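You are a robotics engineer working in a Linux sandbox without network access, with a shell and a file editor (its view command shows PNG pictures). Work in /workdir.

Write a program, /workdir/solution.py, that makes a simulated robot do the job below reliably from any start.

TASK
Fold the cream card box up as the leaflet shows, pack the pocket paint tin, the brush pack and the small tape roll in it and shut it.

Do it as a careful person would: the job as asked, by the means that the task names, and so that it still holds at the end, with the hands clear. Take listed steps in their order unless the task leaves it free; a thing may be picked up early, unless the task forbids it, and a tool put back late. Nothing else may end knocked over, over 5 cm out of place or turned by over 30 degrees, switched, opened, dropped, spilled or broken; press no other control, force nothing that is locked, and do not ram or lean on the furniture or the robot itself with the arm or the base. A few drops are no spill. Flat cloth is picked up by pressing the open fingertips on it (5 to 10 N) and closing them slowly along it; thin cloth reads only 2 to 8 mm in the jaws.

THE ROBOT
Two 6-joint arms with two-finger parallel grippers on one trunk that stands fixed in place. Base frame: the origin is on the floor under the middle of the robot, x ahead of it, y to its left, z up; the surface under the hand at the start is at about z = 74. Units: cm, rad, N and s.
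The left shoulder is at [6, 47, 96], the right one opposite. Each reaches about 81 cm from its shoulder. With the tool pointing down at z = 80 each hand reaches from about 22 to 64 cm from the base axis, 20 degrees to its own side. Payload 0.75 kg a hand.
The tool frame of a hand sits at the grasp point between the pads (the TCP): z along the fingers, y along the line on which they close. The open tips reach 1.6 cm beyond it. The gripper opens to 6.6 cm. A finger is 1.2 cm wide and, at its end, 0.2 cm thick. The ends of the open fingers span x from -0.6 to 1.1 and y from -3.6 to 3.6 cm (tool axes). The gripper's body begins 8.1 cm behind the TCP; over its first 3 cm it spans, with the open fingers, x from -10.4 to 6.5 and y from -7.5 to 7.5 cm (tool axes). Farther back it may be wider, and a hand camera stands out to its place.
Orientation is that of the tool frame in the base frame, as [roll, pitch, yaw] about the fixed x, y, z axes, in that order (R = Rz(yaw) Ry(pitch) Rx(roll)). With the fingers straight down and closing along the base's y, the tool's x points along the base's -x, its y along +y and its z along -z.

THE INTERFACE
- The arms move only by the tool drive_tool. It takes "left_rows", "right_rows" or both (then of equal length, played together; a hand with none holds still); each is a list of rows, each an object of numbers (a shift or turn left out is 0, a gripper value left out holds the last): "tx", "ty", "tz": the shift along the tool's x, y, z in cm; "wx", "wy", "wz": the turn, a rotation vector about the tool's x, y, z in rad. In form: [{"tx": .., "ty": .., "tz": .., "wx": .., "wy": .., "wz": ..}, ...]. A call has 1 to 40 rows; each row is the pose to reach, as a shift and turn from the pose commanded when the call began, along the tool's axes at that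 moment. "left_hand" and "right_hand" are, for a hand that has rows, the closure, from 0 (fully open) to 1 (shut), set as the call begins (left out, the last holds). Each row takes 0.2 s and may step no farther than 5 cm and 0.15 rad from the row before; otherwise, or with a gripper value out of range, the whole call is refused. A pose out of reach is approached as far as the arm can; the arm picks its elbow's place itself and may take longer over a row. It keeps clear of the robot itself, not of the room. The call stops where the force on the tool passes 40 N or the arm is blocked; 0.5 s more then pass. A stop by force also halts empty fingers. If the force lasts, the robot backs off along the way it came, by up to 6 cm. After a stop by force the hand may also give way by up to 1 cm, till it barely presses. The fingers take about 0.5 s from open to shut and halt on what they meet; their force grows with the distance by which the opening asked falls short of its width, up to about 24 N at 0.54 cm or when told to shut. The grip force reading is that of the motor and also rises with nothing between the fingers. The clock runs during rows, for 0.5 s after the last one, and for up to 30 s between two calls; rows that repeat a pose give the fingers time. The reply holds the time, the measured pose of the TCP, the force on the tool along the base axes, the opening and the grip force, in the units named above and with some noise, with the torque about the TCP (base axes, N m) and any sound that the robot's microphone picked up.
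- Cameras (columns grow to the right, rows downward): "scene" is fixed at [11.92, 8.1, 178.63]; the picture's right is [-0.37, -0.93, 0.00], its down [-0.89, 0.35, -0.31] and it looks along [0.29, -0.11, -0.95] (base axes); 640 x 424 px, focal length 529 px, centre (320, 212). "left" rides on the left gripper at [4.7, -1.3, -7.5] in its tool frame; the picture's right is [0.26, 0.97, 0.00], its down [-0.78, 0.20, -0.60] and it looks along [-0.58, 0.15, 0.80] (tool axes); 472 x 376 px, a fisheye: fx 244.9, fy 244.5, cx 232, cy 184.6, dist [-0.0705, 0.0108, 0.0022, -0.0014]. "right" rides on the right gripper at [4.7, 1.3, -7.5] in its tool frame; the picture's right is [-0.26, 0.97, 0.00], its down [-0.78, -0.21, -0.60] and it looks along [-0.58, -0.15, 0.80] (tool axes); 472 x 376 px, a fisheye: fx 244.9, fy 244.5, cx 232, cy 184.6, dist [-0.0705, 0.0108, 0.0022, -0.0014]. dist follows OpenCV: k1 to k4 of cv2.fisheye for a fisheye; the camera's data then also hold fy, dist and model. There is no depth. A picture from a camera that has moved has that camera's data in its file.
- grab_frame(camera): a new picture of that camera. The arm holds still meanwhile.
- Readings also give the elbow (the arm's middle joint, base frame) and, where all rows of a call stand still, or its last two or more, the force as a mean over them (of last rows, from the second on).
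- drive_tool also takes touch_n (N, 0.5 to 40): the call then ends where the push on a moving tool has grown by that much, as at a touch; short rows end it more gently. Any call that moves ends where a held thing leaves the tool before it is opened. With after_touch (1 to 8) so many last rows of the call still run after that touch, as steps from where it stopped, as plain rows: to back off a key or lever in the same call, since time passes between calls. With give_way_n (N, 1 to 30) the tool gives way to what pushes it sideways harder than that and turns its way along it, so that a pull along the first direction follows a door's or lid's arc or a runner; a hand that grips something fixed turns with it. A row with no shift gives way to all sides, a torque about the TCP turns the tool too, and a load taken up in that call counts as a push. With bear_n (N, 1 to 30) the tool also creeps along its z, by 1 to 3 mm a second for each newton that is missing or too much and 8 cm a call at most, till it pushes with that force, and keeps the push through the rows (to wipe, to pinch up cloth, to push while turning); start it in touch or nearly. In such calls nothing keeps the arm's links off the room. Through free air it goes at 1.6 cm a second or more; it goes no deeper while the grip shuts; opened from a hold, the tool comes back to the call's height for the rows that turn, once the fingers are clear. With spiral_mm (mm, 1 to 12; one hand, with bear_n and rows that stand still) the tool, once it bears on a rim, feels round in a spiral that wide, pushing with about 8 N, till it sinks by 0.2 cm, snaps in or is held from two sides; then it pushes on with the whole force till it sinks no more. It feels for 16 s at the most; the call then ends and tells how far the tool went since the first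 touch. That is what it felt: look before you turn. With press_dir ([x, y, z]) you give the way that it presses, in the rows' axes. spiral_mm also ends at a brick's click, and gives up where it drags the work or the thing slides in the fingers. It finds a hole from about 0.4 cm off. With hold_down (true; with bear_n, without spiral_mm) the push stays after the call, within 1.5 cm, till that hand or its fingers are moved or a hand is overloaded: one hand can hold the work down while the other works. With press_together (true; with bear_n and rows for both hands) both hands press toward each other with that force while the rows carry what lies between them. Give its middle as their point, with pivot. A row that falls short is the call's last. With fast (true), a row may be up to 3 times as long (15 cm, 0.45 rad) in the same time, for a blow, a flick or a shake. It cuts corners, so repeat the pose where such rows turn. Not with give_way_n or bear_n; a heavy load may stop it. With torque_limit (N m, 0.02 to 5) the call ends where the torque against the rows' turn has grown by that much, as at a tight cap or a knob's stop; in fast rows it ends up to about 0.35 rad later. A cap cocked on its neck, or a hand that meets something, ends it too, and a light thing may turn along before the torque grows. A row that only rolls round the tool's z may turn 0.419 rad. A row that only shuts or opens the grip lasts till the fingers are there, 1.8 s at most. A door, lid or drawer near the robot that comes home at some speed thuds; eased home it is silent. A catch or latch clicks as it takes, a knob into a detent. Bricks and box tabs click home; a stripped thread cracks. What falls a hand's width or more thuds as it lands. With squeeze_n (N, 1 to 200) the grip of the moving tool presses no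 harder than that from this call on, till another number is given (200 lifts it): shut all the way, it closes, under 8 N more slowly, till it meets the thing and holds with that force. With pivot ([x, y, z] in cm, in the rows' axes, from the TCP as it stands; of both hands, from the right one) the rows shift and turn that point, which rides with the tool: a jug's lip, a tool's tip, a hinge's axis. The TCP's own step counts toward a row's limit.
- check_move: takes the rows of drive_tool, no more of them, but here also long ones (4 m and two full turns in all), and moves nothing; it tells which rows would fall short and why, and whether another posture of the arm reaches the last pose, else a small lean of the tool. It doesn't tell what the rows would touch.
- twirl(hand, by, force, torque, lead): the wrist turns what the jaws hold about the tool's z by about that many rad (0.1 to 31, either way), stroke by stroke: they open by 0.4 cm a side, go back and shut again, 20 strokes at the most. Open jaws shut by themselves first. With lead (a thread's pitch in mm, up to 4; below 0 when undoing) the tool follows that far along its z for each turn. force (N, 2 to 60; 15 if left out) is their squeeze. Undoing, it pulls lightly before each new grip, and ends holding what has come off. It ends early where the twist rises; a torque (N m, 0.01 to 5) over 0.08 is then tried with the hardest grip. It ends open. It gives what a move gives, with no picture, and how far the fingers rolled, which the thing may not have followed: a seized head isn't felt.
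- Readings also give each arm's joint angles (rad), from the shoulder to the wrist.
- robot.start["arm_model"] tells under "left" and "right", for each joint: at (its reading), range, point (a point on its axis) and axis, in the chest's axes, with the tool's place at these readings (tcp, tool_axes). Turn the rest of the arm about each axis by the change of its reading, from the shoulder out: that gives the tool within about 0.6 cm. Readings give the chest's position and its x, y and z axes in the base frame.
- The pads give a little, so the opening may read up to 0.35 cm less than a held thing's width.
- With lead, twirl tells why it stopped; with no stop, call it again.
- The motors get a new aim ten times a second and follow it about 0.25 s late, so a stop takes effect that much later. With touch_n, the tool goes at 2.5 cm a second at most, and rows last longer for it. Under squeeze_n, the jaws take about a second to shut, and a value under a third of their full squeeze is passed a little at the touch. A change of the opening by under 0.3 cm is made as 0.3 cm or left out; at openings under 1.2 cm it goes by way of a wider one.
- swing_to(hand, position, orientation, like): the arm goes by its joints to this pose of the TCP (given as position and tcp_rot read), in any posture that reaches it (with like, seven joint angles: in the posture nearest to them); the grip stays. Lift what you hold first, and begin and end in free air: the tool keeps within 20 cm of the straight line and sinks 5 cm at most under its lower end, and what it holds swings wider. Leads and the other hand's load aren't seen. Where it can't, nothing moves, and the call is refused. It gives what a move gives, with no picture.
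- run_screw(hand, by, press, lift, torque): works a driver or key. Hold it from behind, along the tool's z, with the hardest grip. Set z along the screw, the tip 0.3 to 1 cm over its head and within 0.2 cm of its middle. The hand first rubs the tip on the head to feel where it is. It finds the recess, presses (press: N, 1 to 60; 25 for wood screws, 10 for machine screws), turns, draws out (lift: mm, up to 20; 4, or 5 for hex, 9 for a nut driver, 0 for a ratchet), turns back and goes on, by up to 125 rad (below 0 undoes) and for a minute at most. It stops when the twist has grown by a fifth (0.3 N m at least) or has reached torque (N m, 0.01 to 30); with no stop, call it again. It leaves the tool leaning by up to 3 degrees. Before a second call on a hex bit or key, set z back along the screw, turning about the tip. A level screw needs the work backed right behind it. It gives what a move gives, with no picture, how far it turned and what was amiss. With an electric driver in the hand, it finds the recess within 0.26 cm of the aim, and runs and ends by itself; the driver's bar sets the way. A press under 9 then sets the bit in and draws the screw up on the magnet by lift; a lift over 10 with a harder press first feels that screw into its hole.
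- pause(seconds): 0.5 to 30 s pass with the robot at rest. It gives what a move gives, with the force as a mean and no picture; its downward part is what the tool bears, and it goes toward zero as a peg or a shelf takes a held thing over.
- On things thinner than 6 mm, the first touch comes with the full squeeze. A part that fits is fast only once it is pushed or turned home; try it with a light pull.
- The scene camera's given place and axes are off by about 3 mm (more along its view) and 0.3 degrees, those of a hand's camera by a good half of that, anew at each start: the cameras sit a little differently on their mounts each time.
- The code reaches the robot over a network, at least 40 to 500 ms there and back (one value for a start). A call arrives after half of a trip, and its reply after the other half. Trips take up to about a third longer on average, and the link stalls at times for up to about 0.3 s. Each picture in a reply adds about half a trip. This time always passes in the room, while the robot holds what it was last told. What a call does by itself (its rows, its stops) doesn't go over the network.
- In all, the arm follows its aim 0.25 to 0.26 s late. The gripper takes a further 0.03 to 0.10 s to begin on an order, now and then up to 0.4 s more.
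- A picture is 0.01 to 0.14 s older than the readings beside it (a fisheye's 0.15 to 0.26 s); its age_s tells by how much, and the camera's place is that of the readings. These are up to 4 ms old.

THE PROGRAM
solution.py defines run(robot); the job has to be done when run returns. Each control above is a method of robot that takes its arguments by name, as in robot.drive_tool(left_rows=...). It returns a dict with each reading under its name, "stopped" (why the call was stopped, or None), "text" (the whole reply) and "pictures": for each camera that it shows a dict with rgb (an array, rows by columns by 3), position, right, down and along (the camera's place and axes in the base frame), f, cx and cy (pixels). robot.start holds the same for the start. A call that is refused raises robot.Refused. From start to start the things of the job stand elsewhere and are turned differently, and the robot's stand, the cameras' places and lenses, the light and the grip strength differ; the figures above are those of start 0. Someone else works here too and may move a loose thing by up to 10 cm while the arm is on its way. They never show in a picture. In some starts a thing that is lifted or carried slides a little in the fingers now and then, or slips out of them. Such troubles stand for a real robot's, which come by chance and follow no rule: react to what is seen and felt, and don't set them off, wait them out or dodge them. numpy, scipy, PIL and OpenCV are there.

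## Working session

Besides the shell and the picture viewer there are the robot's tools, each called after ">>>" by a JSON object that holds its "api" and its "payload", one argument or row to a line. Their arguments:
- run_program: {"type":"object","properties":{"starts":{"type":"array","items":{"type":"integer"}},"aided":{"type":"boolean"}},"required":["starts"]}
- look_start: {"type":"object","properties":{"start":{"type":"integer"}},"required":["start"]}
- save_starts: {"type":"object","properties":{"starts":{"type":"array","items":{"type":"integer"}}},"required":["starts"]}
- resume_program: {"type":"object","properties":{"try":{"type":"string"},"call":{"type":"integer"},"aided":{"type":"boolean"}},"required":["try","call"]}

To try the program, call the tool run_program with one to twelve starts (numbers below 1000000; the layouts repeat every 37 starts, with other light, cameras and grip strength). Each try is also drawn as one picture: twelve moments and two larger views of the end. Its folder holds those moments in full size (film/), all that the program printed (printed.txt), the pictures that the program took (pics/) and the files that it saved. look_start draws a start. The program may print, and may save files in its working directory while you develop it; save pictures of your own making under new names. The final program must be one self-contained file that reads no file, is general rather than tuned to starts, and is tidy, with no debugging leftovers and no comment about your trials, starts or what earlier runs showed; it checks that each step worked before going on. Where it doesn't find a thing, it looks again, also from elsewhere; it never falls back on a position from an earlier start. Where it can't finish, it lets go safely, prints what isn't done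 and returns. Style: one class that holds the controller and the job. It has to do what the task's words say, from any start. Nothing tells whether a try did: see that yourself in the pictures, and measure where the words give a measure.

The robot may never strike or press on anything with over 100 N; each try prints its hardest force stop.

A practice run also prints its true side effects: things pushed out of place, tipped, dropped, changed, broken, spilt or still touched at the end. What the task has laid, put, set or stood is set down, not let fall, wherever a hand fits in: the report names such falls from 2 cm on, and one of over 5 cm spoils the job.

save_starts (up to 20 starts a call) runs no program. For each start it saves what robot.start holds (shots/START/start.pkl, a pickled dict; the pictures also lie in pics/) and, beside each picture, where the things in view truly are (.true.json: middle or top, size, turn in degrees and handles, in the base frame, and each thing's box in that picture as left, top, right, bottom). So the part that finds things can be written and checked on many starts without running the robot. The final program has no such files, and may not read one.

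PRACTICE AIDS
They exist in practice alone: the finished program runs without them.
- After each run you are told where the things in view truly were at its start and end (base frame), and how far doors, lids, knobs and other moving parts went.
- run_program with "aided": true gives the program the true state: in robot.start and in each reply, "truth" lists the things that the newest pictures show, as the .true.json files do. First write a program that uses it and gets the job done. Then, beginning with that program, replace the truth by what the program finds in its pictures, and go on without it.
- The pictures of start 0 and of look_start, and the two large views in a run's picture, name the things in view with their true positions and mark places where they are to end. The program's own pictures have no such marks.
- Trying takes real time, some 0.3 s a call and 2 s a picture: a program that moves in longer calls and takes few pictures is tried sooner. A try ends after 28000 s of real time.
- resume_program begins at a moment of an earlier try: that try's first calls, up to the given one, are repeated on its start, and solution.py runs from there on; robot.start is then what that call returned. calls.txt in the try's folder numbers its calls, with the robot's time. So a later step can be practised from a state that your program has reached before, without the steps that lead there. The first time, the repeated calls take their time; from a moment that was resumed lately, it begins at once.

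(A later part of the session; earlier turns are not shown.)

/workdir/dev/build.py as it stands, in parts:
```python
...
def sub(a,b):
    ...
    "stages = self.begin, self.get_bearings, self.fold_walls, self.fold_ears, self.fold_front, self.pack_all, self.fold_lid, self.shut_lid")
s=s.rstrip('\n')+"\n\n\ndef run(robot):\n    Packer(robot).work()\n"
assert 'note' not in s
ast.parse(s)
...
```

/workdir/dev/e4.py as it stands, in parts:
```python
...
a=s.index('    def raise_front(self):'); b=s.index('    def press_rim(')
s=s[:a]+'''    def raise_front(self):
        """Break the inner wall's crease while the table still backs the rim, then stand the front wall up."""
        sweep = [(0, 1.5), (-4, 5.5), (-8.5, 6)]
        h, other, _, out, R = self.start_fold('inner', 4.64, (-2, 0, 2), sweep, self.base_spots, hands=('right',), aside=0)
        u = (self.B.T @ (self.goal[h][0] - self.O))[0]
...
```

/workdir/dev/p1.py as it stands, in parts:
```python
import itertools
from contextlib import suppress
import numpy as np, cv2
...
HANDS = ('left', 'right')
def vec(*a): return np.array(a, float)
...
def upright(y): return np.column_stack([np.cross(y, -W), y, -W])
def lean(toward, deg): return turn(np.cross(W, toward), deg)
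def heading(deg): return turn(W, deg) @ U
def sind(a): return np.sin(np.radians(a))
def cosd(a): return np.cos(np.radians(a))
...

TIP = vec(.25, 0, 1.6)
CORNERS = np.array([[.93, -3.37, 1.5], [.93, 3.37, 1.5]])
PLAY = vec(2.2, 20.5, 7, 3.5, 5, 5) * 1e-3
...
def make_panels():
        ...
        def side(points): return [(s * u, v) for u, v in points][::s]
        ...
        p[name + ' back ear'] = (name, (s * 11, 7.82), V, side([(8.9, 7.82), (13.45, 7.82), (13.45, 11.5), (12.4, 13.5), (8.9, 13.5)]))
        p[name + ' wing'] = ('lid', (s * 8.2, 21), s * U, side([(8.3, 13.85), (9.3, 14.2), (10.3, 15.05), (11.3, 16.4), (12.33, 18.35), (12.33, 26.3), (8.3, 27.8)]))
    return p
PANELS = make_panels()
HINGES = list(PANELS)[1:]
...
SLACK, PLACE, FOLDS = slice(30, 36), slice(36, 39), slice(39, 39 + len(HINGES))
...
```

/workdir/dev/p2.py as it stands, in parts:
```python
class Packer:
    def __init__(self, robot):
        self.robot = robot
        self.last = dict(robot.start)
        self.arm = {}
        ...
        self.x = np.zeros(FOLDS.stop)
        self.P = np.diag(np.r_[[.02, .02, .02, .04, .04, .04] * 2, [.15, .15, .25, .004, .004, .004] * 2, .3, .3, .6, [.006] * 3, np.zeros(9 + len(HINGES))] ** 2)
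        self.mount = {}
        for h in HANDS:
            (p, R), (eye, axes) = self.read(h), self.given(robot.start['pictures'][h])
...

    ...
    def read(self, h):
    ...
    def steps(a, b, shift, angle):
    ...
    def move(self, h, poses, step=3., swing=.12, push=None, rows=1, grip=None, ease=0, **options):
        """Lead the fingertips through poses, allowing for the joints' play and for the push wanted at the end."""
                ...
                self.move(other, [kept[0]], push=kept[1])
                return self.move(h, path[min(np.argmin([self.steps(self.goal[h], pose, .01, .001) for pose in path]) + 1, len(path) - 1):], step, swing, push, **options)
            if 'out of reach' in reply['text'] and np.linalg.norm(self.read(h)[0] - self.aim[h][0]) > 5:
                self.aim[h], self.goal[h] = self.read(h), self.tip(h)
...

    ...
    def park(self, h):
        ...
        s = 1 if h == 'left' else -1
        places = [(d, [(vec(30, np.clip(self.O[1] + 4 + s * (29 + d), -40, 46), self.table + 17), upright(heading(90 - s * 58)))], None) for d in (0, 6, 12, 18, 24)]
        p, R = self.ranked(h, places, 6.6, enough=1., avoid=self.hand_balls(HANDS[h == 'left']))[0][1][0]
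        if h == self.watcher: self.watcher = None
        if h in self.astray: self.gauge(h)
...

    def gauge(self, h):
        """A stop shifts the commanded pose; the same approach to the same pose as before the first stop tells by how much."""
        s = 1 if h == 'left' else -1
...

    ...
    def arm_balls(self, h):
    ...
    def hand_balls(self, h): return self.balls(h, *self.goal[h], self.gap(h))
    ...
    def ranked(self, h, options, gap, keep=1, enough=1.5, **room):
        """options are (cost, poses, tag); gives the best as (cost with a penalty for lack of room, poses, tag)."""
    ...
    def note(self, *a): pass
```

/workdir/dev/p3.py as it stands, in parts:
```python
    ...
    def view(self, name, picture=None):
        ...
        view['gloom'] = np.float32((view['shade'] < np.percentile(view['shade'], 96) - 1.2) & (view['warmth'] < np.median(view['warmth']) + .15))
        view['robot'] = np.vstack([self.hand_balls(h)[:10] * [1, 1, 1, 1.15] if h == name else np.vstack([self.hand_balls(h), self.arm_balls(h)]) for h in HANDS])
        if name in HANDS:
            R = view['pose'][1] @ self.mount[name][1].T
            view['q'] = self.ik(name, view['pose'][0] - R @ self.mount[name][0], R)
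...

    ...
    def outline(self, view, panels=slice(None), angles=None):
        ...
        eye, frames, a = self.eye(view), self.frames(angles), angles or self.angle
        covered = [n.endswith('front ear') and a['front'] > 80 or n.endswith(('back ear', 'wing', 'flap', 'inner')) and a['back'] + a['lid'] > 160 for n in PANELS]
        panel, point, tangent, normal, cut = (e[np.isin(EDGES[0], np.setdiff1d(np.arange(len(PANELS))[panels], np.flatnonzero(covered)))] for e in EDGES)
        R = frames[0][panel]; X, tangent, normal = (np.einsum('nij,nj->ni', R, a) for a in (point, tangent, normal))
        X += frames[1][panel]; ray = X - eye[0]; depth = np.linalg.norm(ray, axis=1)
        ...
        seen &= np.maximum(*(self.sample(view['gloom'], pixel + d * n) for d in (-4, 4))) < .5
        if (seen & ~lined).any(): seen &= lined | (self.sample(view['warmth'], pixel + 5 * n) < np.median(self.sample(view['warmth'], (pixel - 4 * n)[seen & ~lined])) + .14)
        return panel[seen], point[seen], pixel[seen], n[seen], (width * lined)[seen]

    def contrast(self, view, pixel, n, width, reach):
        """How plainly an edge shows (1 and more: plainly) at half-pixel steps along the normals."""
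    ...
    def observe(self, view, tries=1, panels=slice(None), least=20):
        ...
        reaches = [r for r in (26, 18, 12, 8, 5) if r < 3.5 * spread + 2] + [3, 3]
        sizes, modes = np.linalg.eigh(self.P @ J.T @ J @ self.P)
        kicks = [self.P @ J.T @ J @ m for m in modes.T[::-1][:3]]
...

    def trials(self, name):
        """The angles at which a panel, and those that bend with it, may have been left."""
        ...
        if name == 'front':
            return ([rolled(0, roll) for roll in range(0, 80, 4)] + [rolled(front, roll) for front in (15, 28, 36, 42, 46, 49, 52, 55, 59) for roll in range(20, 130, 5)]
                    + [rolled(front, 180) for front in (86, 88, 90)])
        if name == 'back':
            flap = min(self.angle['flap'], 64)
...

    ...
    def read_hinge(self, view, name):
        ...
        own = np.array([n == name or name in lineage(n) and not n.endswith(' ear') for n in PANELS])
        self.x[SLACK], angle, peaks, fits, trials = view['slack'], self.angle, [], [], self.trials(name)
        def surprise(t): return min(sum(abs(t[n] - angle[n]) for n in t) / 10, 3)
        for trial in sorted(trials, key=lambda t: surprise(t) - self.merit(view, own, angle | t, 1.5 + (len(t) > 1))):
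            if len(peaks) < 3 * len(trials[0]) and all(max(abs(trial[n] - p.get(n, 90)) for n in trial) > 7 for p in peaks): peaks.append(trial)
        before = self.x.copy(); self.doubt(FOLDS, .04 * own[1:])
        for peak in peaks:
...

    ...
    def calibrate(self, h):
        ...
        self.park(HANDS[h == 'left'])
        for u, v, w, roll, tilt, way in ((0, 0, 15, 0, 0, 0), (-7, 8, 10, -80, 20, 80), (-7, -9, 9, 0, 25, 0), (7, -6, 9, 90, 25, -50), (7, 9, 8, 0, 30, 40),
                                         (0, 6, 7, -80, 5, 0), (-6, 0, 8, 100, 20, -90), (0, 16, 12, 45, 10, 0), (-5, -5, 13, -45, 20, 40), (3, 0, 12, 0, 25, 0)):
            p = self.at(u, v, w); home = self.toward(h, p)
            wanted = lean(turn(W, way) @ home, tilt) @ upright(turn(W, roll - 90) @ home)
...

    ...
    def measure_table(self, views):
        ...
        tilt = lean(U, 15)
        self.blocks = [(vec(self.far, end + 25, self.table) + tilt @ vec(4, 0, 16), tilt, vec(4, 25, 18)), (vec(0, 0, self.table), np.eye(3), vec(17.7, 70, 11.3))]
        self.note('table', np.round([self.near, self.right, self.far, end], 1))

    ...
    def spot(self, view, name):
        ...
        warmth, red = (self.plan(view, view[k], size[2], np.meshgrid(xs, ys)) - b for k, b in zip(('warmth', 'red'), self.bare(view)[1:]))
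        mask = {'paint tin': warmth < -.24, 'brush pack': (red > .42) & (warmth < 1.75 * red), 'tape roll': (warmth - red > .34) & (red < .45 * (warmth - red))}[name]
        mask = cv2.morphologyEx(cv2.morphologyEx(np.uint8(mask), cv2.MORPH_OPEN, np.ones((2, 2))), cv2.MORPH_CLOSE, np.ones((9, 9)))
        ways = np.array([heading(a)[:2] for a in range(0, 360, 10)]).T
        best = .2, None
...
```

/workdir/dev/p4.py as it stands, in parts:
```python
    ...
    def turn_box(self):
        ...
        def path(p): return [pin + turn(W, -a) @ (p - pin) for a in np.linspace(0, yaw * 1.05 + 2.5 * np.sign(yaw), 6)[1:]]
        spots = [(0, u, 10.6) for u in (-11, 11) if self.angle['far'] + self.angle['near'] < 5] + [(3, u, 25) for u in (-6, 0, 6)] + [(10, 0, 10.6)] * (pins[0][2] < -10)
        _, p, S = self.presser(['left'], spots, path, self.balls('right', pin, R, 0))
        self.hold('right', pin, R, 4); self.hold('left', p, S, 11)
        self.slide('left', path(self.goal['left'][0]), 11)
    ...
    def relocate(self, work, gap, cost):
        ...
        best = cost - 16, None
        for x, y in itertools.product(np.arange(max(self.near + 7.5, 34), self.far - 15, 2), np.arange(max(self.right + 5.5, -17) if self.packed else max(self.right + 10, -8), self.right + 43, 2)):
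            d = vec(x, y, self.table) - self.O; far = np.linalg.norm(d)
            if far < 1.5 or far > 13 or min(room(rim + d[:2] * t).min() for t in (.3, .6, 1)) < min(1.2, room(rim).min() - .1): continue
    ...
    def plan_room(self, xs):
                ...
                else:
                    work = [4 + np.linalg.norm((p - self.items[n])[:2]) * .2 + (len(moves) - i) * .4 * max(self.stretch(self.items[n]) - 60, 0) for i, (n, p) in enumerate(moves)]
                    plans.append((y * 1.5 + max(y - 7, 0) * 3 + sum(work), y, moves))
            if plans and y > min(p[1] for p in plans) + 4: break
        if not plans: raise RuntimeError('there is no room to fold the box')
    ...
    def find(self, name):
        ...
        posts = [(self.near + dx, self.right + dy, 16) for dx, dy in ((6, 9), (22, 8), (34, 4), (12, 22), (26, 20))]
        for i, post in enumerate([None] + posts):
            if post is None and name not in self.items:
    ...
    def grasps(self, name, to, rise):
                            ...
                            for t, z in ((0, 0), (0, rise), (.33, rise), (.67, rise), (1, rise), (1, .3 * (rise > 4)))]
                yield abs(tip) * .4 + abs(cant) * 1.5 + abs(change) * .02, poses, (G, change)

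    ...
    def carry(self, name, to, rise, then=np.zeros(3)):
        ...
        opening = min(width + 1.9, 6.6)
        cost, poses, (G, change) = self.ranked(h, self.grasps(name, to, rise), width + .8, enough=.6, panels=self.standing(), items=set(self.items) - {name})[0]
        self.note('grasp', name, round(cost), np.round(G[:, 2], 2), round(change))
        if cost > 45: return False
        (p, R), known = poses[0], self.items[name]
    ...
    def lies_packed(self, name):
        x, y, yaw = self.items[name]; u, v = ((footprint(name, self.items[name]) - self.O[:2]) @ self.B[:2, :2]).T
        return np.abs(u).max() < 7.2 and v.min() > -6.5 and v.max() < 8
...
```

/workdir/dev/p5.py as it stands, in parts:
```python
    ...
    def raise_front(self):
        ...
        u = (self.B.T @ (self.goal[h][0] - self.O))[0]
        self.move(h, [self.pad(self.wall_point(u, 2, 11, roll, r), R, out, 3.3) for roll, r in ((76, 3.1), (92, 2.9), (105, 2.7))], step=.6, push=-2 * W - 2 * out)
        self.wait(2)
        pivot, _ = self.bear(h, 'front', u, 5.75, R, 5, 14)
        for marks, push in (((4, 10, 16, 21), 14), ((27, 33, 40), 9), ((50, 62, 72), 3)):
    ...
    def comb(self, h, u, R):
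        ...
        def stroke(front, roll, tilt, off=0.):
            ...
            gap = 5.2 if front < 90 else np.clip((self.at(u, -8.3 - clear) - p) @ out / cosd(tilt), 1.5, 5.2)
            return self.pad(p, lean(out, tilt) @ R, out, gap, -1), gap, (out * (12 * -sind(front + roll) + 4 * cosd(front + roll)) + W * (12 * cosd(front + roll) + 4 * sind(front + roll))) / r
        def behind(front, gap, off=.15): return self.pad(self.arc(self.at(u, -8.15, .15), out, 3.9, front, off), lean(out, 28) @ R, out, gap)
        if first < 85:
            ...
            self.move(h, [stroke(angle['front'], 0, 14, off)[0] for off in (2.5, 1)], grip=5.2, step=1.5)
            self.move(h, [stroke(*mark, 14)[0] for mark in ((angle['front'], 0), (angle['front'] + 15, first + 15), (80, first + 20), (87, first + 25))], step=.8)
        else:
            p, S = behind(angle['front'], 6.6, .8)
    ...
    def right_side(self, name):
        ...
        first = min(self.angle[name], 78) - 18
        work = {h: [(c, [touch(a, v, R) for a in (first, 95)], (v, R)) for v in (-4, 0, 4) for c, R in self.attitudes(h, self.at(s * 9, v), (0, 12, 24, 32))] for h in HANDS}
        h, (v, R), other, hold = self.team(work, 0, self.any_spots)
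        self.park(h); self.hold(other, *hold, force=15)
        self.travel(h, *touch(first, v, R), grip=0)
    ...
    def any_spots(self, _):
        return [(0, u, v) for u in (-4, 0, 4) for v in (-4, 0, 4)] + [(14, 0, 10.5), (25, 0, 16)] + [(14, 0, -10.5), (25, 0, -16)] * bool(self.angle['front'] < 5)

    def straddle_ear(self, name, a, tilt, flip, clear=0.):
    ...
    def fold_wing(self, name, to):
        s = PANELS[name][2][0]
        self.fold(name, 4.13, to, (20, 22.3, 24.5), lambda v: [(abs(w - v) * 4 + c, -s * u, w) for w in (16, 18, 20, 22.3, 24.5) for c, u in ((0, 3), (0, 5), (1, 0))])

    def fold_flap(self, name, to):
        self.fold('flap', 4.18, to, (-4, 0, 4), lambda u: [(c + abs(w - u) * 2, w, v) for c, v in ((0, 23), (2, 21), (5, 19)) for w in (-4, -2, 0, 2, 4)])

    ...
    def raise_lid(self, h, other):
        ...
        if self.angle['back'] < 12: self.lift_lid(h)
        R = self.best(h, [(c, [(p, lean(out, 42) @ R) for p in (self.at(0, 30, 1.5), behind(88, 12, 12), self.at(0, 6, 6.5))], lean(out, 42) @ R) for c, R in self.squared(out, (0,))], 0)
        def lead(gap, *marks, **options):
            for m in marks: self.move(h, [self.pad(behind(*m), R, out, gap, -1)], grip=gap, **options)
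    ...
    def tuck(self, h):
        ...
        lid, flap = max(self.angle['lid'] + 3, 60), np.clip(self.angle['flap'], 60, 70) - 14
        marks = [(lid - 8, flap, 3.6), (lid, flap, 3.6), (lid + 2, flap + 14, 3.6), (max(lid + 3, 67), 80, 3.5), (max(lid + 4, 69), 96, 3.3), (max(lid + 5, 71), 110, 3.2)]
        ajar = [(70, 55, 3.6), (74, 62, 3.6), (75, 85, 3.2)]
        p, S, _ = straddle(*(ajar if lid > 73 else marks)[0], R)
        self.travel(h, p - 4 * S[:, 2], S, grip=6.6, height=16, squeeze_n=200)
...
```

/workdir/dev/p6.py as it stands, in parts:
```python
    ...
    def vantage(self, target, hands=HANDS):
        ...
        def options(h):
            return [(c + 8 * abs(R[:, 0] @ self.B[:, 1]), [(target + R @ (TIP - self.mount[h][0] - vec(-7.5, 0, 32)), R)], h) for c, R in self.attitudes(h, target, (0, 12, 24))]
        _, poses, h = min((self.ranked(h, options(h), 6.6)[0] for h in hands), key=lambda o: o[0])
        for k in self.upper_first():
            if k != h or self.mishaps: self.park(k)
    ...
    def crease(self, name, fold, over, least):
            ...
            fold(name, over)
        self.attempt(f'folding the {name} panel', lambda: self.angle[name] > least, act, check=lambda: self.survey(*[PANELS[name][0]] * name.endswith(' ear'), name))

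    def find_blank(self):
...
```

```bash
cd /workdir/dev; mkdir -p bak076; cp p?.py build.py bak076/; python3 - <<'EOF'
from ed import sub
sub('p1.py',
"import itertools\n",
'''"""Folds a card mailer box from its flat blank, packs three things in it and shuts it.

The box is a jointed model (PANELS). Its place and hinge angles, the arms' joint offsets and the cameras' seats form one
estimate, which is kept up by fitting the model's edges to pictures. One hand holds the card down while the other leads a
panel round its crease; a picture then tells whether the step took, and it is repeated if not.
Box frame: u away from the robot, v from the front wall toward the lid, w up. Units: cm, N, and degrees for the card.
"""
import itertools
''',
"""        p[name + ' wing'] = ('lid', (s * 8.2, 21), s * U, side([(8.3, 13.85), (9.3, 14.2), (10.3, 15.05), (11.3, 16.4), (12.33, 18.35), (12.33, 26.3), (8.3, 27.8)]))
""","""        p[name + ' wing'] = ('lid', (s * 8.2, 21), s * U,
                             side([(8.3, 13.85), (9.3, 14.2), (10.3, 15.05), (11.3, 16.4), (12.33, 18.35), (12.33, 26.3), (8.3, 27.8)]))
""",
"TIP = vec(.25, 0, 1.6)\n","# the fingertips' middle and the open fingers' corners in tool axes; each joint's play (rad) and stiffness (N m / rad)\nTIP = vec(.25, 0, 1.6)\n",
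)
sub('p2.py',
"class Packer:\n",'class Packer:\n    """The controller of both arms, the estimate of the box, and the job."""\n\n',
"""        self.P = np.diag(np.r_[[.02, .02, .02, .04, .04, .04] * 2, [.15, .15, .25, .004, .004, .004] * 2, .3, .3, .6, [.006] * 3, np.zeros(9 + len(HINGES))] ** 2)
""","""        self.P = np.diag(np.r_[[.02, .02, .02, .04, .04, .04] * 2, [.15, .15, .25, .004, .004, .004] * 2, .3, .3, .6, [.006] * 3,
                               np.zeros(9 + len(HINGES))] ** 2)
""",
"""                return self.move(h, path[min(np.argmin([self.steps(self.goal[h], pose, .01, .001) for pose in path]) + 1, len(path) - 1):], step, swing, push, **options)
""","""                nearest = np.argmin([self.steps(self.goal[h], pose, .01, .001) for pose in path])
                return self.move(h, path[min(nearest + 1, len(path) - 1):], step, swing, push, **options)
""",
"""        places = [(d, [(vec(30, np.clip(self.O[1] + 4 + s * (29 + d), -40, 46), self.table + 17), upright(heading(90 - s * 58)))], None) for d in (0, 6, 12, 18, 24)]
""","""        places = [(d, [(vec(30, np.clip(self.O[1] + 4 + s * (29 + d), -40, 46), self.table + 17), upright(heading(90 - s * 58)))], None)
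                  for d in (0, 6, 12, 18, 24)]
""",
'''"""A stop shifts the commanded pose; the same approach to the same pose as before the first stop tells by how much."""''',
'''"""A stop shifts the commanded pose; repeating one fixed approach in free air tells by how much."""''',
)
sub('p3.py',
"""        view['robot'] = np.vstack([self.hand_balls(h)[:10] * [1, 1, 1, 1.15] if h == name else np.vstack([self.hand_balls(h), self.arm_balls(h)]) for h in HANDS])
""","""        view['robot'] = np.vstack([self.hand_balls(h)[:10] * [1, 1, 1, 1.15] if h == name else np.vstack([self.hand_balls(h), self.arm_balls(h)])
                                   for h in HANDS])
""",
"""        covered = [n.endswith('front ear') and a['front'] > 80 or n.endswith(('back ear', 'wing', 'flap', 'inner')) and a['back'] + a['lid'] > 160 for n in PANELS]
""","""        covered = [n.endswith('front ear') and a['front'] > 80 or n.endswith(('back ear', 'wing', 'flap', 'inner')) and a['back'] + a['lid'] > 160
                   for n in PANELS]
""",
"""        if (seen & ~lined).any(): seen &= lined | (self.sample(view['warmth'], pixel + 5 * n) < np.median(self.sample(view['warmth'], (pixel - 4 * n)[seen & ~lined])) + .14)
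""","""        if (seen & ~lined).any():
            card = np.median(self.sample(view['warmth'], (pixel - 4 * n)[seen & ~lined]))
            seen &= lined | (self.sample(view['warmth'], pixel + 5 * n) < card + .14)
""",
"""            return ([rolled(0, roll) for roll in range(0, 80, 4)] + [rolled(front, roll) for front in (15, 28, 36, 42, 46, 49, 52, 55, 59) for roll in range(20, 130, 5)]
""","""            return ([rolled(0, roll) for roll in range(0, 80, 4)]
                    + [rolled(front, roll) for front in (15, 28, 36, 42, 46, 49, 52, 55, 59) for roll in range(20, 130, 5)]
""",
"""        for u, v, w, roll, tilt, way in ((0, 0, 15, 0, 0, 0), (-7, 8, 10, -80, 20, 80), (-7, -9, 9, 0, 25, 0), (7, -6, 9, 90, 25, -50), (7, 9, 8, 0, 30, 40),
                                         (0, 6, 7, -80, 5, 0), (-6, 0, 8, 100, 20, -90), (0, 16, 12, 45, 10, 0), (-5, -5, 13, -45, 20, 40), (3, 0, 12, 0, 25, 0)):
""","""        postures = ((0, 0, 15, 0, 0, 0), (-7, 8, 10, -80, 20, 80), (-7, -9, 9, 0, 25, 0), (7, -6, 9, 90, 25, -50), (7, 9, 8, 0, 30, 40),
                    (0, 6, 7, -80, 5, 0), (-6, 0, 8, 100, 20, -90), (0, 16, 12, 45, 10, 0), (-5, -5, 13, -45, 20, 40), (3, 0, 12, 0, 25, 0))
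        for u, v, w, roll, tilt, way in postures:
""",
"""        self.blocks = [(vec(self.far, end + 25, self.table) + tilt @ vec(4, 0, 16), tilt, vec(4, 25, 18)), (vec(0, 0, self.table), np.eye(3), vec(17.7, 70, 11.3))]
""","""        leaflet = vec(self.far, end + 25, self.table) + tilt @ vec(4, 0, 16), tilt, vec(4, 25, 18)
        self.blocks = [leaflet, (vec(0, 0, self.table), np.eye(3), vec(17.7, 70, 11.3))]
""",
"""        mask = {'paint tin': warmth < -.24, 'brush pack': (red > .42) & (warmth < 1.75 * red), 'tape roll': (warmth - red > .34) & (red < .45 * (warmth - red))}[name]
""","""        mask = {'paint tin': warmth < -.24, 'brush pack': (red > .42) & (warmth < 1.75 * red),
                'tape roll': (warmth - red > .34) & (red < .45 * (warmth - red))}[name]
""",
"sizes, modes = np.linalg.eigh(self.P @ J.T @ J @ self.P)","modes = np.linalg.eigh(self.P @ J.T @ J @ self.P)[1]",
"def trials(self, name):","def likely_angles(self, name):",
"""        self.x[SLACK], angle, peaks, fits, trials = view['slack'], self.angle, [], [], self.trials(name)
""","""        self.x[SLACK], angle, peaks, fits, guesses = view['slack'], self.angle, [], [], self.likely_angles(name)
""",
"""        for trial in sorted(trials, key=lambda t: surprise(t) - self.merit(view, own, angle | t, 1.5 + (len(t) > 1))):
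            if len(peaks) < 3 * len(trials[0]) and all(max(abs(trial[n] - p.get(n, 90)) for n in trial) > 7 for p in peaks): peaks.append(trial)
""","""        for guess in sorted(guesses, key=lambda t: surprise(t) - self.merit(view, own, angle | t, 1.5 + (len(t) > 1))):
            if len(peaks) < 3 * len(guesses[0]) and all(max(abs(guess[n] - p.get(n, 90)) for n in guess) > 7 for p in peaks): peaks.append(guess)
""",
)
sub('p4.py',
"""        spots = [(0, u, 10.6) for u in (-11, 11) if self.angle['far'] + self.angle['near'] < 5] + [(3, u, 25) for u in (-6, 0, 6)] + [(10, 0, 10.6)] * (pins[0][2] < -10)
""","""        spots = [(0, u, 10.6) for u in (-11, 11) if self.angle['far'] + self.angle['near'] < 5]
        spots += [(3, u, 25) for u in (-6, 0, 6)] + [(10, 0, 10.6)] * (pins[0][2] < -10)
""",
"""        for x, y in itertools.product(np.arange(max(self.near + 7.5, 34), self.far - 15, 2), np.arange(max(self.right + 5.5, -17) if self.packed else max(self.right + 10, -8), self.right + 43, 2)):
""","""        rightmost = max(self.right + 5.5, -17) if self.packed else max(self.right + 10, -8)
        for x, y in itertools.product(np.arange(max(self.near + 7.5, 34), self.far - 15, 2), np.arange(rightmost, self.right + 43, 2)):
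""",
"""                    work = [4 + np.linalg.norm((p - self.items[n])[:2]) * .2 + (len(moves) - i) * .4 * max(self.stretch(self.items[n]) - 60, 0) for i, (n, p) in enumerate(moves)]
""","""                    work = [4 + np.linalg.norm((p - self.items[n])[:2]) * .2 + (len(moves) - i) * .4 * max(self.stretch(self.items[n]) - 60, 0)
                            for i, (n, p) in enumerate(moves)]
""",
"for i, post in enumerate([None] + posts):","for post in [None] + posts:",
"yield abs(tip) * .4 + abs(cant) * 1.5 + abs(change) * .02, poses, (G, change)","yield abs(tip) * .4 + abs(cant) * 1.5 + abs(change) * .02, poses, None",
"""        cost, poses, (G, change) = self.ranked(h, self.grasps(name, to, rise), width + .8, enough=.6, panels=self.standing(), items=set(self.items) - {name})[0]
        self.note('grasp', name, round(cost), np.round(G[:, 2], 2), round(change))
""","""        cost, poses, _ = self.ranked(h, self.grasps(name, to, rise), width + .8, enough=.6, panels=self.standing(), items=set(self.items) - {name})[0]
        self.note('grasp', name, round(cost), np.round(poses[0][1][:, 2], 2))
""",
"x, y, yaw = self.items[name]; u, v = ((footprint","u, v = ((footprint",
)
sub('p5.py',
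"""        self.move(h, [self.pad(self.wall_point(u, 2, 11, roll, r), R, out, 3.3) for roll, r in ((76, 3.1), (92, 2.9), (105, 2.7))], step=.6, push=-2 * W - 2 * out)
""","""        self.move(h, [self.pad(self.wall_point(u, 2, 11, roll, r), R, out, 3.3) for roll, r in ((76, 3.1), (92, 2.9), (105, 2.7))],
                  step=.6, push=-2 * W - 2 * out)
""",
"""            return self.pad(p, lean(out, tilt) @ R, out, gap, -1), gap, (out * (12 * -sind(front + roll) + 4 * cosd(front + roll)) + W * (12 * cosd(front + roll) + 4 * sind(front + roll))) / r
""","""            sin, cos = sind(front + roll), cosd(front + roll)
            return self.pad(p, lean(out, tilt) @ R, out, gap, -1), gap, (out * (4 * cos - 12 * sin) + W * (12 * cos + 4 * sin)) / r
""",
"""            self.move(h, [stroke(*mark, 14)[0] for mark in ((angle['front'], 0), (angle['front'] + 15, first + 15), (80, first + 20), (87, first + 25))], step=.8)
""","""            marks = (angle['front'], 0), (angle['front'] + 15, first + 15), (80, first + 20), (87, first + 25)
            self.move(h, [stroke(*mark, 14)[0] for mark in marks], step=.8)
""",
"""        work = {h: [(c, [touch(a, v, R) for a in (first, 95)], (v, R)) for v in (-4, 0, 4) for c, R in self.attitudes(h, self.at(s * 9, v), (0, 12, 24, 32))] for h in HANDS}
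""","""        work = {h: [(c, [touch(a, v, R) for a in (first, 95)], (v, R)) for v in (-4, 0, 4)
                    for c, R in self.attitudes(h, self.at(s * 9, v), (0, 12, 24, 32))] for h in HANDS}
""",
"""        return [(0, u, v) for u in (-4, 0, 4) for v in (-4, 0, 4)] + [(14, 0, 10.5), (25, 0, 16)] + [(14, 0, -10.5), (25, 0, -16)] * bool(self.angle['front'] < 5)
""","""        spots = [(0, u, v) for u in (-4, 0, 4) for v in (-4, 0, 4)] + [(14, 0, 10.5), (25, 0, 16)]
        return spots + [(14, 0, -10.5), (25, 0, -16)] * bool(self.angle['front'] < 5)
""",
"""        self.fold(name, 4.13, to, (20, 22.3, 24.5), lambda v: [(abs(w - v) * 4 + c, -s * u, w) for w in (16, 18, 20, 22.3, 24.5) for c, u in ((0, 3), (0, 5), (1, 0))])
""","""        def holds(v): return [(abs(w - v) * 4 + c, -s * u, w) for w in (16, 18, 20, 22.3, 24.5) for c, u in ((0, 3), (0, 5), (1, 0))]
        self.fold(name, 4.13, to, (20, 22.3, 24.5), holds)
""",
"self.fold('flap', 4.18, to,","self.fold(name, 4.18, to,",
"""        R = self.best(h, [(c, [(p, lean(out, 42) @ R) for p in (self.at(0, 30, 1.5), behind(88, 12, 12), self.at(0, 6, 6.5))], lean(out, 42) @ R) for c, R in self.squared(out, (0,))], 0)
""","""        points = self.at(0, 30, 1.5), behind(88, 12, 12), self.at(0, 6, 6.5)
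        R = self.best(h, [(c, [(p, lean(out, 42) @ R) for p in points], lean(out, 42) @ R) for c, R in self.squared(out, (0,))], 0)
""",
"""        marks = [(lid - 8, flap, 3.6), (lid, flap, 3.6), (lid + 2, flap + 14, 3.6), (max(lid + 3, 67), 80, 3.5), (max(lid + 4, 69), 96, 3.3), (max(lid + 5, 71), 110, 3.2)]
""","""        marks = [(lid - 8, flap, 3.6), (lid, flap, 3.6), (lid + 2, flap + 14, 3.6),
                 (max(lid + 3, 67), 80, 3.5), (max(lid + 4, 69), 96, 3.3), (max(lid + 5, 71), 110, 3.2)]
""",
)
sub('p6.py',
"""            return [(c + 8 * abs(R[:, 0] @ self.B[:, 1]), [(target + R @ (TIP - self.mount[h][0] - vec(-7.5, 0, 32)), R)], h) for c, R in self.attitudes(h, target, (0, 12, 24))]
""","""            return [(c + 8 * abs(R[:, 0] @ self.B[:, 1]), [(target + R @ (TIP - self.mount[h][0] - vec(-7.5, 0, 32)), R)], h)
                    for c, R in self.attitudes(h, target, (0, 12, 24))]
""",
"""        self.attempt(f'folding the {name} panel', lambda: self.angle[name] > least, act, check=lambda: self.survey(*[PANELS[name][0]] * name.endswith(' ear'), name))
""","""        def check(): self.survey(*[PANELS[name][0]] * name.endswith(' ear'), name)
        self.attempt(f'folding the {name} panel', lambda: self.angle[name] > least, act, check=check)
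""",
)
s=open('build.py').read()
s=s.replace('''s=s.rstrip('\\n')+''','''sub("def back_off(self, why):","def back_off(self):")
s=s.replace("except InterruptedError as why: self.back_off(why)","except InterruptedError: self.back_off()").replace("self.back_off(why)","self.back_off()")
s=s.rstrip('\\n')+''')
open('build.py','w').write(s)
EOF
./mk; grep -n "trials" *.py | grep -v "^job\|^solution_\|^t[0-9]" | head; python3 build.py; awk 'length>160{print FNR": "$0}' /workdir/solution.py; cat t38.py; cat driver.py
```

```text
e5.py:102:    def trials(self, name):
e5.py:123:        for trial in sorted(self.trials(name), key=lambda t: -self.merit(view, own, angle | t)):
1646 lines
"""dry run of the stages from a saved state, with perfect outcomes"""
from t20 import *
import job
class Refused(Exception): pass
class F2(Fake):
    Refused=Refused
    def __init__(s,c): s.p={h:c.aim[h] for h in HANDS}; s.t=0
class D(Packer):
    def note(s,*a):
        if a[0] in('#####','==','BACK OFF','relocate','team','best','ridge','travel','grasp'): print('  ',*a)
    def view(s,name,picture=None): return {'agreed':np.full(len(PANELS),9),'name':name}
    def take_in(s,*a): return True
    def spot(s,v,name): return s.items[name].copy()
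    def gap(s,h):
        g=s.last[h+'_finger_gap']; f=sys._getframe(1).f_code.co_name
        if f in('roll_in','lead_box') and g<.1: s.heard='click'; return .9
        if f=='carry' and g<.1: return SIZES[sys._getframe(1).f_locals['name']][1]-.1
        return g
    def gauge(s,h): pass
D.shut=False
c=state(sys.argv[1],int(sys.argv[2])); c.box(); d=D.__new__(D); d.__dict__.update(c.__dict__); del d.note; d.robot=F2(d)
t=time.time(); d.work(*[getattr(d,n) for n in sys.argv[3:]]); print(d.robot.t,time.time()-t,d.O,d.angle)
import sys; sys.path.insert(0,'/workdir/dev')
from dv import *
def run(robot):
    c=Dev(robot); c.digits=0; c.rescue=False
    c.go_on(ALL)
```

```bash
cd /workdir/dev; python3 t38.py 073_start47 81 fold_walls fold_ears fold_front pack_all fold_lid shut_lid 2>&1 | tail -15; cd /workdir; python3 - <<'EOF'
import ast
src=open('/workdir/solution.py').read()
t=ast.parse(src)
for f in ast.walk(t):
    if isinstance(f,ast.FunctionDef):
        st={n.id for n in ast.walk(f) if isinstance(n,ast.Name) and isinstance(n.ctx,ast.Store)}|{a.arg for a in f.args.args}
        ld={n.id for n in ast.walk(f) if isinstance(n,ast.Name) and isinstance(n.ctx,ast.Load)}
        un=st-ld-{'_','self'}
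        if un: print(f.name,f.lineno,un)
# undefined names
import symtable,builtins
top=symtable.symtable(src,'s','exec'); G={s.get_name() for s in top.get_symbols() if s.is_assigned() or s.is_imported() or s.is_namespace()}|set(dir(builtins))
def walk(tb):
    for s in tb.get_symbols():
        if s.is_global() and s.is_referenced() and s.get_name() not in G: print('undefined',tb.get_name(),s.get_name())
    for c in tb.get_children(): walk(c)
walk(top)
EOF
diff <(cat dev/p?.py) solution.py | grep "^>"
```

```text
   best right 0
   == folding the far wing panel
   team left 7 28 (np.float64(-3.0), 20) lean [-0.2  -0.35  0.91]
   == folding the flap panel
   team left 0 37 (0, 19) lean [-0.02 -0.56  0.83]
   == moving the box into reach
   best right 0
   ##### shut_lid
   == shutting the lid
   best right 0
   best left 4
   best left 0
   best right 0
The box is folded, packed and shut.
1338.799999999998 123.96750330924988 [39.6 -7.  74. ] {'front': np.float64(88.0), 'rim': np.float64(88.0), 'inner': np.float64(92.0), 'back': np.float64(88.0), 'lid': np.float64(93.0), 'flap': np.float64(88.0), 'near': np.float64(91.0), 'near front ear': np.float64(83.08), 'near back ear': np.float64(94.86), 'near wing': np.float64(91.76), 'far': np.float64(91.0), 'far front ear': np.float64(83.08), 'far back ear': np.float64(94.86), 'far wing': np.float64(91.76)}
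>         poses = self.ranked(h, routes, max(self.gap(h), options.get('grip', 0)), enough=1., avoid=other, panels=self.standing())[0][1]
>             holds = [(c + extra + whim(), [(self.at(u, v, .3) - d * R[:, 2], R) for d in retreat], None) for extra, u, v in spots(tag)
>             c, hold, _ = self.ranked(other, holds, 0, avoid=self.swept(h, poses, gap), panels=panels)[0]
>             if not best or cost + c < best[0]: best = cost + c, h, tag, other, hold[0]
>         return best[1:]
>             except InterruptedError: self.back_off()
>             work[h].append((abs(sideways - 10) * .7 + abs(along - np.mean(alongs)) * .5, poses, (along, then, R)))
>         h, (along, then, R), other, hold = self.team(self.pry_options(name, width, alongs, sweep, **options), 6.6, lambda tag: holds(tag[0]))
>         return self.ranked(h, options, gap, **room)[0][2]
>     def back_off(self):
>         except InterruptedError: self.back_off()
>             except InterruptedError: self.back_off()
>     def work(self):
>         stages = self.begin, self.get_bearings, self.fold_walls, self.fold_ears, self.fold_front, self.pack_all, self.fold_lid, self.shut_lid
>                     self.back_off()
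> 
> 
> def run(robot):
>     Packer(robot).work()
```

```bash
cp /workdir/solution.py /workdir/dev/solution_077.py
```

```text
(no output)
```

>>> {"api": "run_program", "payload": {
  "starts": [20,21,22,23,24,25,26,27,28,29],
  "aided": false
}}

```text
start 20: the program ran to its end; ended at 1950 s after 908 calls; force stops 0; side effects: none; picture: runs/077_start20/film.png
truly, at the start (base frame, cm): cream card box middle [41.6, 6.1, 74.1], turned -15.0 degrees; pocket paint tin middle [51.6, -23.7, 74.8], turned 88.0 degrees; cream card box inside top [41.7, 6.3, 74.3], turned -15.0 degrees; brush pack middle [28.5, -21.6, 74.8], turned -19.0 degrees; small tape roll middle [42.5, -20.6, 74.9], turned -54.0 degrees; cream card box left side middle [30.9, 8.9, 74.1], turned to 0.0 degrees (shut 90.0, open 0.0); cream card box left back ear middle [33.6, 19.1, 74.1], turned to 0.0 degrees (shut 90.0, open 0.0); cream card box left front ear middle [28.1, -1.5, 74.1], turned to -0.0 degrees (shut 90.0, open 0.0); cream card box back wall middle [44.3, 16.4, 74.1], turned to -0.0 degrees (shut 90.0, open 0.0); cream card box front wall middle [38.9, -4.2, 74.1], turned to -0.0 degrees (shut 90.0, open 0.0); cream card box wall top middle [38.2, -6.9, 74.1], turned to -0.0 degrees (shut 90.0, open 0.0); cream card box inner wall middle [37.5, -9.5, 74.1], turned to 0.0 degrees (shut 90.0, open 0.0); cream card box right side middle [52.4, 3.2, 74.1], turned to 0.0 degrees (shut 90.0, open 0.0); cream card box left lid wing middle [37.3, 29.0, 74.1], turned to 0.0 degrees (shut 90.0, open 0.0); cream card box right back ear middle [55.0, 13.5, 74.1], turned to 0.0 degrees (shut 90.0, open 0.0); cream card box lid middle [46.9, 26.1, 74.1],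 turned to 0.0 degrees (shut 90.0, open 0.0)
truly, at the end (base frame, cm): cream card box middle [38.7, -8.0, 74.1], turned -2.0 degrees; pocket paint tin middle [35.5, -9.1, 75.1], turned 88.0 degrees; cream card box inside top [38.7, -7.8, 74.3], turned -2.0 degrees; brush pack middle [39.0, -2.8, 75.1], turned -1.0 degrees; small tape roll middle [41.7, -9.9, 75.2], turned -55.0 degrees; cream card box wall top middle [38.4, -15.9, 79.0], turned to 92.4 degrees (shut 90.0, open 0.0); cream card box left front ear middle [32.8, -15.6, 76.5], turned to 89.6 degrees (shut 90.0, open 0.0); cream card box front wall middle [38.4, -16.2, 76.6], turned to 89.4 degrees (shut 90.0, open 0.0); cream card box inner wall middle [38.4, -15.5, 76.6], turned to 86.7 degrees (shut 90.0, open 0.0); cream card box lid flap middle [38.4, -15.0, 76.4], turned to 84.8 degrees (shut 90.0, open 0.0); cream card box left side middle [30.1, -7.7, 76.6], turned to 91.5 degrees (shut 90.0, open 0.0); cream card box left lid wing middle [30.7, -7.3, 76.8], turned to 97.1 degrees (shut 90.0, open 0.0); grey paint pot middle [30.5, 48.8, 75.2], turned 90.0 degrees; cream card box lid middle [38.7, -7.3, 78.7], turned to 94.8 degrees (shut 90.0, open 0.0); violet paint pot middle [37.1, 48.8, 75.2], turned 90.0 degrees; cream card box left back ear middle [33.1, 0.0, 76.5], turned to 89.5 degrees (shut 90.0, open 0.0)
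truly, parts that move: cream card box left side turns from 90 (shut) to 0 (open) degrees: 0 at the start, 0 to 159.6 on the way, 91.5 at the end; cream card box left back ear turns from 90 (shut) to 0 (open) degrees: 0 at the start, -74.2 to 157.6 on the way, 89.5 at the end; cream card box left front ear turns from 90 (shut) to 0 (open) degrees: -0 at the start, -74.3 to 149.2 on the way, 89.6 at the end; cream card box back wall turns from 90 (shut) to 0 (open) degrees: -0 at the start, -1.2 to 90.6 on the way, 87.6 at the end; cream card box front wall turns from 90 (shut) to 0 (open) degrees: -0 at the start, -0 to 90.7 on the way, 89.4 at the end; cream card box wall top turns from 90 (shut) to 0 (open) degrees: -0 at the start, -3 to 93.8 on the way, 92.4 at the end; cream card box inner wall turns from 90 (shut) to 0 (open) degrees: 0 at the start, 0 to 138 on the way, 86.7 at the end; cream card box right side turns from 90 (shut) to 0 (open) degrees: 0 at the start, 0 to 154.9 on the way, 91.5 at the end
The box is folded, packed and shut.

start 21: the program ran to its end; ended at 2533 s after 1133 calls; force stops 1, the hardest at 40 N; side effects: none; picture: runs/077_start21/film.png
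truly, at the start (base frame, cm): cream card box middle [36.3, 13.4, 74.1], turned -29.0 degrees; pocket paint tin middle [52.6, -10.4, 74.8], turned -87.0 degrees; cream card box inside top [36.4, 13.5, 74.3], turned -29.0 degrees; brush pack middle [44.8, -10.7, 74.8], turned -82.0 degrees; small tape roll middle [59.8, -16.0, 74.9], turned 7.0 degrees; cream card box front wall middle [31.1, 4.1, 74.1], turned to -0.0 degrees (shut 90.0, open 0.0); cream card box left side middle [26.6, 18.8, 74.1], turned to 0.0 degrees (shut 90.0, open 0.0); cream card box wall top middle [29.7, 1.7, 74.1], turned to -0.0 degrees (shut 90.0, open 0.0); cream card box left front ear middle [21.4, 9.4, 74.1], turned to -0.0 degrees (shut 90.0, open 0.0); cream card box right side middle [46.0, 8.0, 74.1], turned to 0.0 degrees (shut 90.0, open 0.0); cream card box inner wall middle [28.4, -0.7, 74.1], turned to 0.0 degrees (shut 90.0, open 0.0); cream card box back wall middle [41.5, 22.7, 74.1], turned to -0.0 degrees (shut 90.0, open 0.0); cream card box right front ear middle [40.7, -1.4, 74.1], turned to -0.0 degrees (shut 90.0, open 0.0); cream card box left back ear middle [31.8, 28.0, 74.1], turned to 0.0 degrees (shut 90.0, open 0.0); cream card box right back ear middle [51.1, 17.2, 74.1], turned to 0.0 degrees (shut 90.0, open 0.0); cream card box lid middle [46.4, 31.5, 74.1], turned to 0.0 degrees (shut 90.0, open 0.0)
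truly, at the end (base frame, cm): cream card box inside top [38.6, -8.0, 74.3], turned -1.0 degrees; cream card box wall top middle [38.4, -16.0, 79.0], turned to 93.0 degrees (shut 90.0, open 0.0); cream card box front wall middle [38.4, -16.3, 76.6], turned to 89.4 degrees (shut 90.0, open 0.0); cream card box inner wall middle [38.4, -15.6, 76.6], turned to 86.2 degrees (shut 90.0, open 0.0); cream card box left side middle [30.0, -7.9, 76.6], turned to 91.5 degrees (shut 90.0, open 0.0); cream card box left lid wing middle [30.6, -7.5, 76.8], turned to 96.0 degrees (shut 90.0, open 0.0); cream card box lid middle [38.6, -7.4, 78.7], turned to 94.8 degrees (shut 90.0, open 0.0); cream card box back wall middle [38.8, 0.1, 76.6], turned to 87.6 degrees (shut 90.0, open 0.0); cream card box right side middle [47.2, -8.3, 76.6], turned to 91.5 degrees (shut 90.0, open 0.0); grey paint pot middle [30.5, 58.8, 75.2], turned 90.0 degrees; violet paint pot middle [37.1, 58.8, 75.2], turned 90.0 degrees; ochre paint pot middle [43.7, 58.8, 75.2], turned 90.0 degrees; box leaflet middle [69.8, 17.3, 87.3], turned -90.0 degrees; black paint pot middle [30.5, 65.2, 75.2], turned 90.0 degrees; lemon yellow paint pot middle [37.1, 65.2, 75.2], turned 90.0 degrees; round mixing cup middle [51.7, 60.0, 74.9], turned 90.0 degrees
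truly, parts that move: cream card box front wall turns from 90 (shut) to 0 (open) degrees: -0 at the start, -0 to 90.7 on the way, 89.4 at the end; cream card box left side turns from 90 (shut) to 0 (open) degrees: 0 at the start, 0 to 159.3 on the way, 91.5 at the end; cream card box wall top turns from 90 (shut) to 0 (open) degrees: -0 at the start, -0.1 to 94.5 on the way, 93 at the end; cream card box left front ear turns from 90 (shut) to 0 (open) degrees: -0 at the start, -73.5 to 145 on the way, 89.6 at the end; cream card box right side turns from 90 (shut) to 0 (open) degrees: 0 at the start, 0 to 159.4 on the way, 91.5 at the end; cream card box inner wall turns from 90 (shut) to 0 (open) degrees: 0 at the start, -0.1 to 135.1 on the way, 86.2 at the end; cream card box back wall turns from 90 (shut) to 0 (open) degrees: -0 at the start, -1.2 to 90.6 on the way, 87.6 at the end; cream card box right front ear turns from 90 (shut) to 0 (open) degrees: -0 at the start, -73.8 to 149.7 on the way, 89.6 at the end
The box is folded, packed and shut.

start 22: the program ran to its end; ended at 2043 s after 947 calls; force stops 0; side effects: none; picture: runs/077_start22/film.png
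truly, at the start (base frame, cm): cream card box middle [45.0, 14.8, 74.1], turned 2.0 degrees; pocket paint tin middle [49.6, -16.5, 74.8], turned 83.0 degrees; cream card box inside top [45.0, 14.9, 74.3], turned 2.0 degrees; brush pack middle [32.6, -9.2, 74.8], turned -91.0 degrees; small tape roll middle [30.3, -19.3, 74.9], turned -162.0 degrees; cream card box left front ear middle [34.4, 3.6, 74.1], turned to -0.0 degrees (shut 90.0, open 0.0); cream card box left side middle [33.9, 14.3, 74.1], turned to 0.0 degrees (shut 90.0, open 0.0); cream card box front wall middle [45.5, 4.1, 74.1], turned to -0.0 degrees (shut 90.0, open 0.0); cream card box wall top middle [45.6, 1.4, 74.1], turned to -0.0 degrees (shut 90.0, open 0.0); cream card box inner wall middle [45.7, -1.4, 74.1], turned to 0.0 degrees (shut 90.0, open 0.0); cream card box left back ear middle [33.5, 24.9, 74.1], turned to 0.0 degrees (shut 90.0, open 0.0); cream card box back wall middle [44.6, 25.4, 74.1], turned to -0.0 degrees (shut 90.0, open 0.0); cream card box right front ear middle [56.6, 4.5, 74.1], turned to -0.0 degrees (shut 90.0, open 0.0); cream card box right side middle [56.1, 15.2, 74.1], turned to 0.0 degrees (shut 90.0, open 0.0); cream card box left lid wing middle [34.1, 35.4, 74.1], turned to 0.0 degrees (shut 90.0, open 0.0); cream card box right back ear middle [55.7, 25.8, 74.1], turned to 0.0 degrees (shut 90.0, open 0.0)
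truly, at the end (base frame, cm): cream card box middle [37.8, -8.5, 74.1], turned -1.0 degrees; pocket paint tin middle [34.3, -9.2, 75.1], turned 89.0 degrees; cream card box inside top [37.8, -8.4, 74.3], turned -1.0 degrees; brush pack middle [37.7, -2.9, 75.1], turned -180.0 degrees; small tape roll middle [40.7, -10.0, 75.2], turned -164.0 degrees; cream card box wall top middle [37.7, -16.4, 79.0], turned to 94.4 degrees (shut 90.0, open 0.0); cream card box left front ear middle [32.0, -16.3, 76.5], turned to 89.6 degrees (shut 90.0, open 0.0); cream card box front wall middle [37.7, -16.7, 76.6], turned to 89.5 degrees (shut 90.0, open 0.0); cream card box inner wall middle [37.7, -16.0, 76.6], turned to 84.8 degrees (shut 90.0, open 0.0); cream card box lid flap middle [37.7, -15.6, 76.4], turned to 84.9 degrees (shut 90.0, open 0.0); cream card box left side middle [29.2, -8.4, 76.6], turned to 91.4 degrees (shut 90.0, open 0.0); cream card box left lid wing middle [30.0, -7.9, 76.8], turned to 99.3 degrees (shut 90.0, open 0.0); cream card box lid middle [37.8, -7.8, 78.7], turned to 94.8 degrees (shut 90.0, open 0.0); cream card box left back ear middle [32.1, -0.6, 76.5], turned to 89.5 degrees (shut 90.0, open 0.0); cream card box back wall middle [38.0, -0.3, 76.6], turned to 87.6 degrees (shut 90.0, open 0.0); cream card box right lid wing middle [45.7, -8.2, 76.9], turned to 101.4 degrees (shut 90.0, open 0.0)
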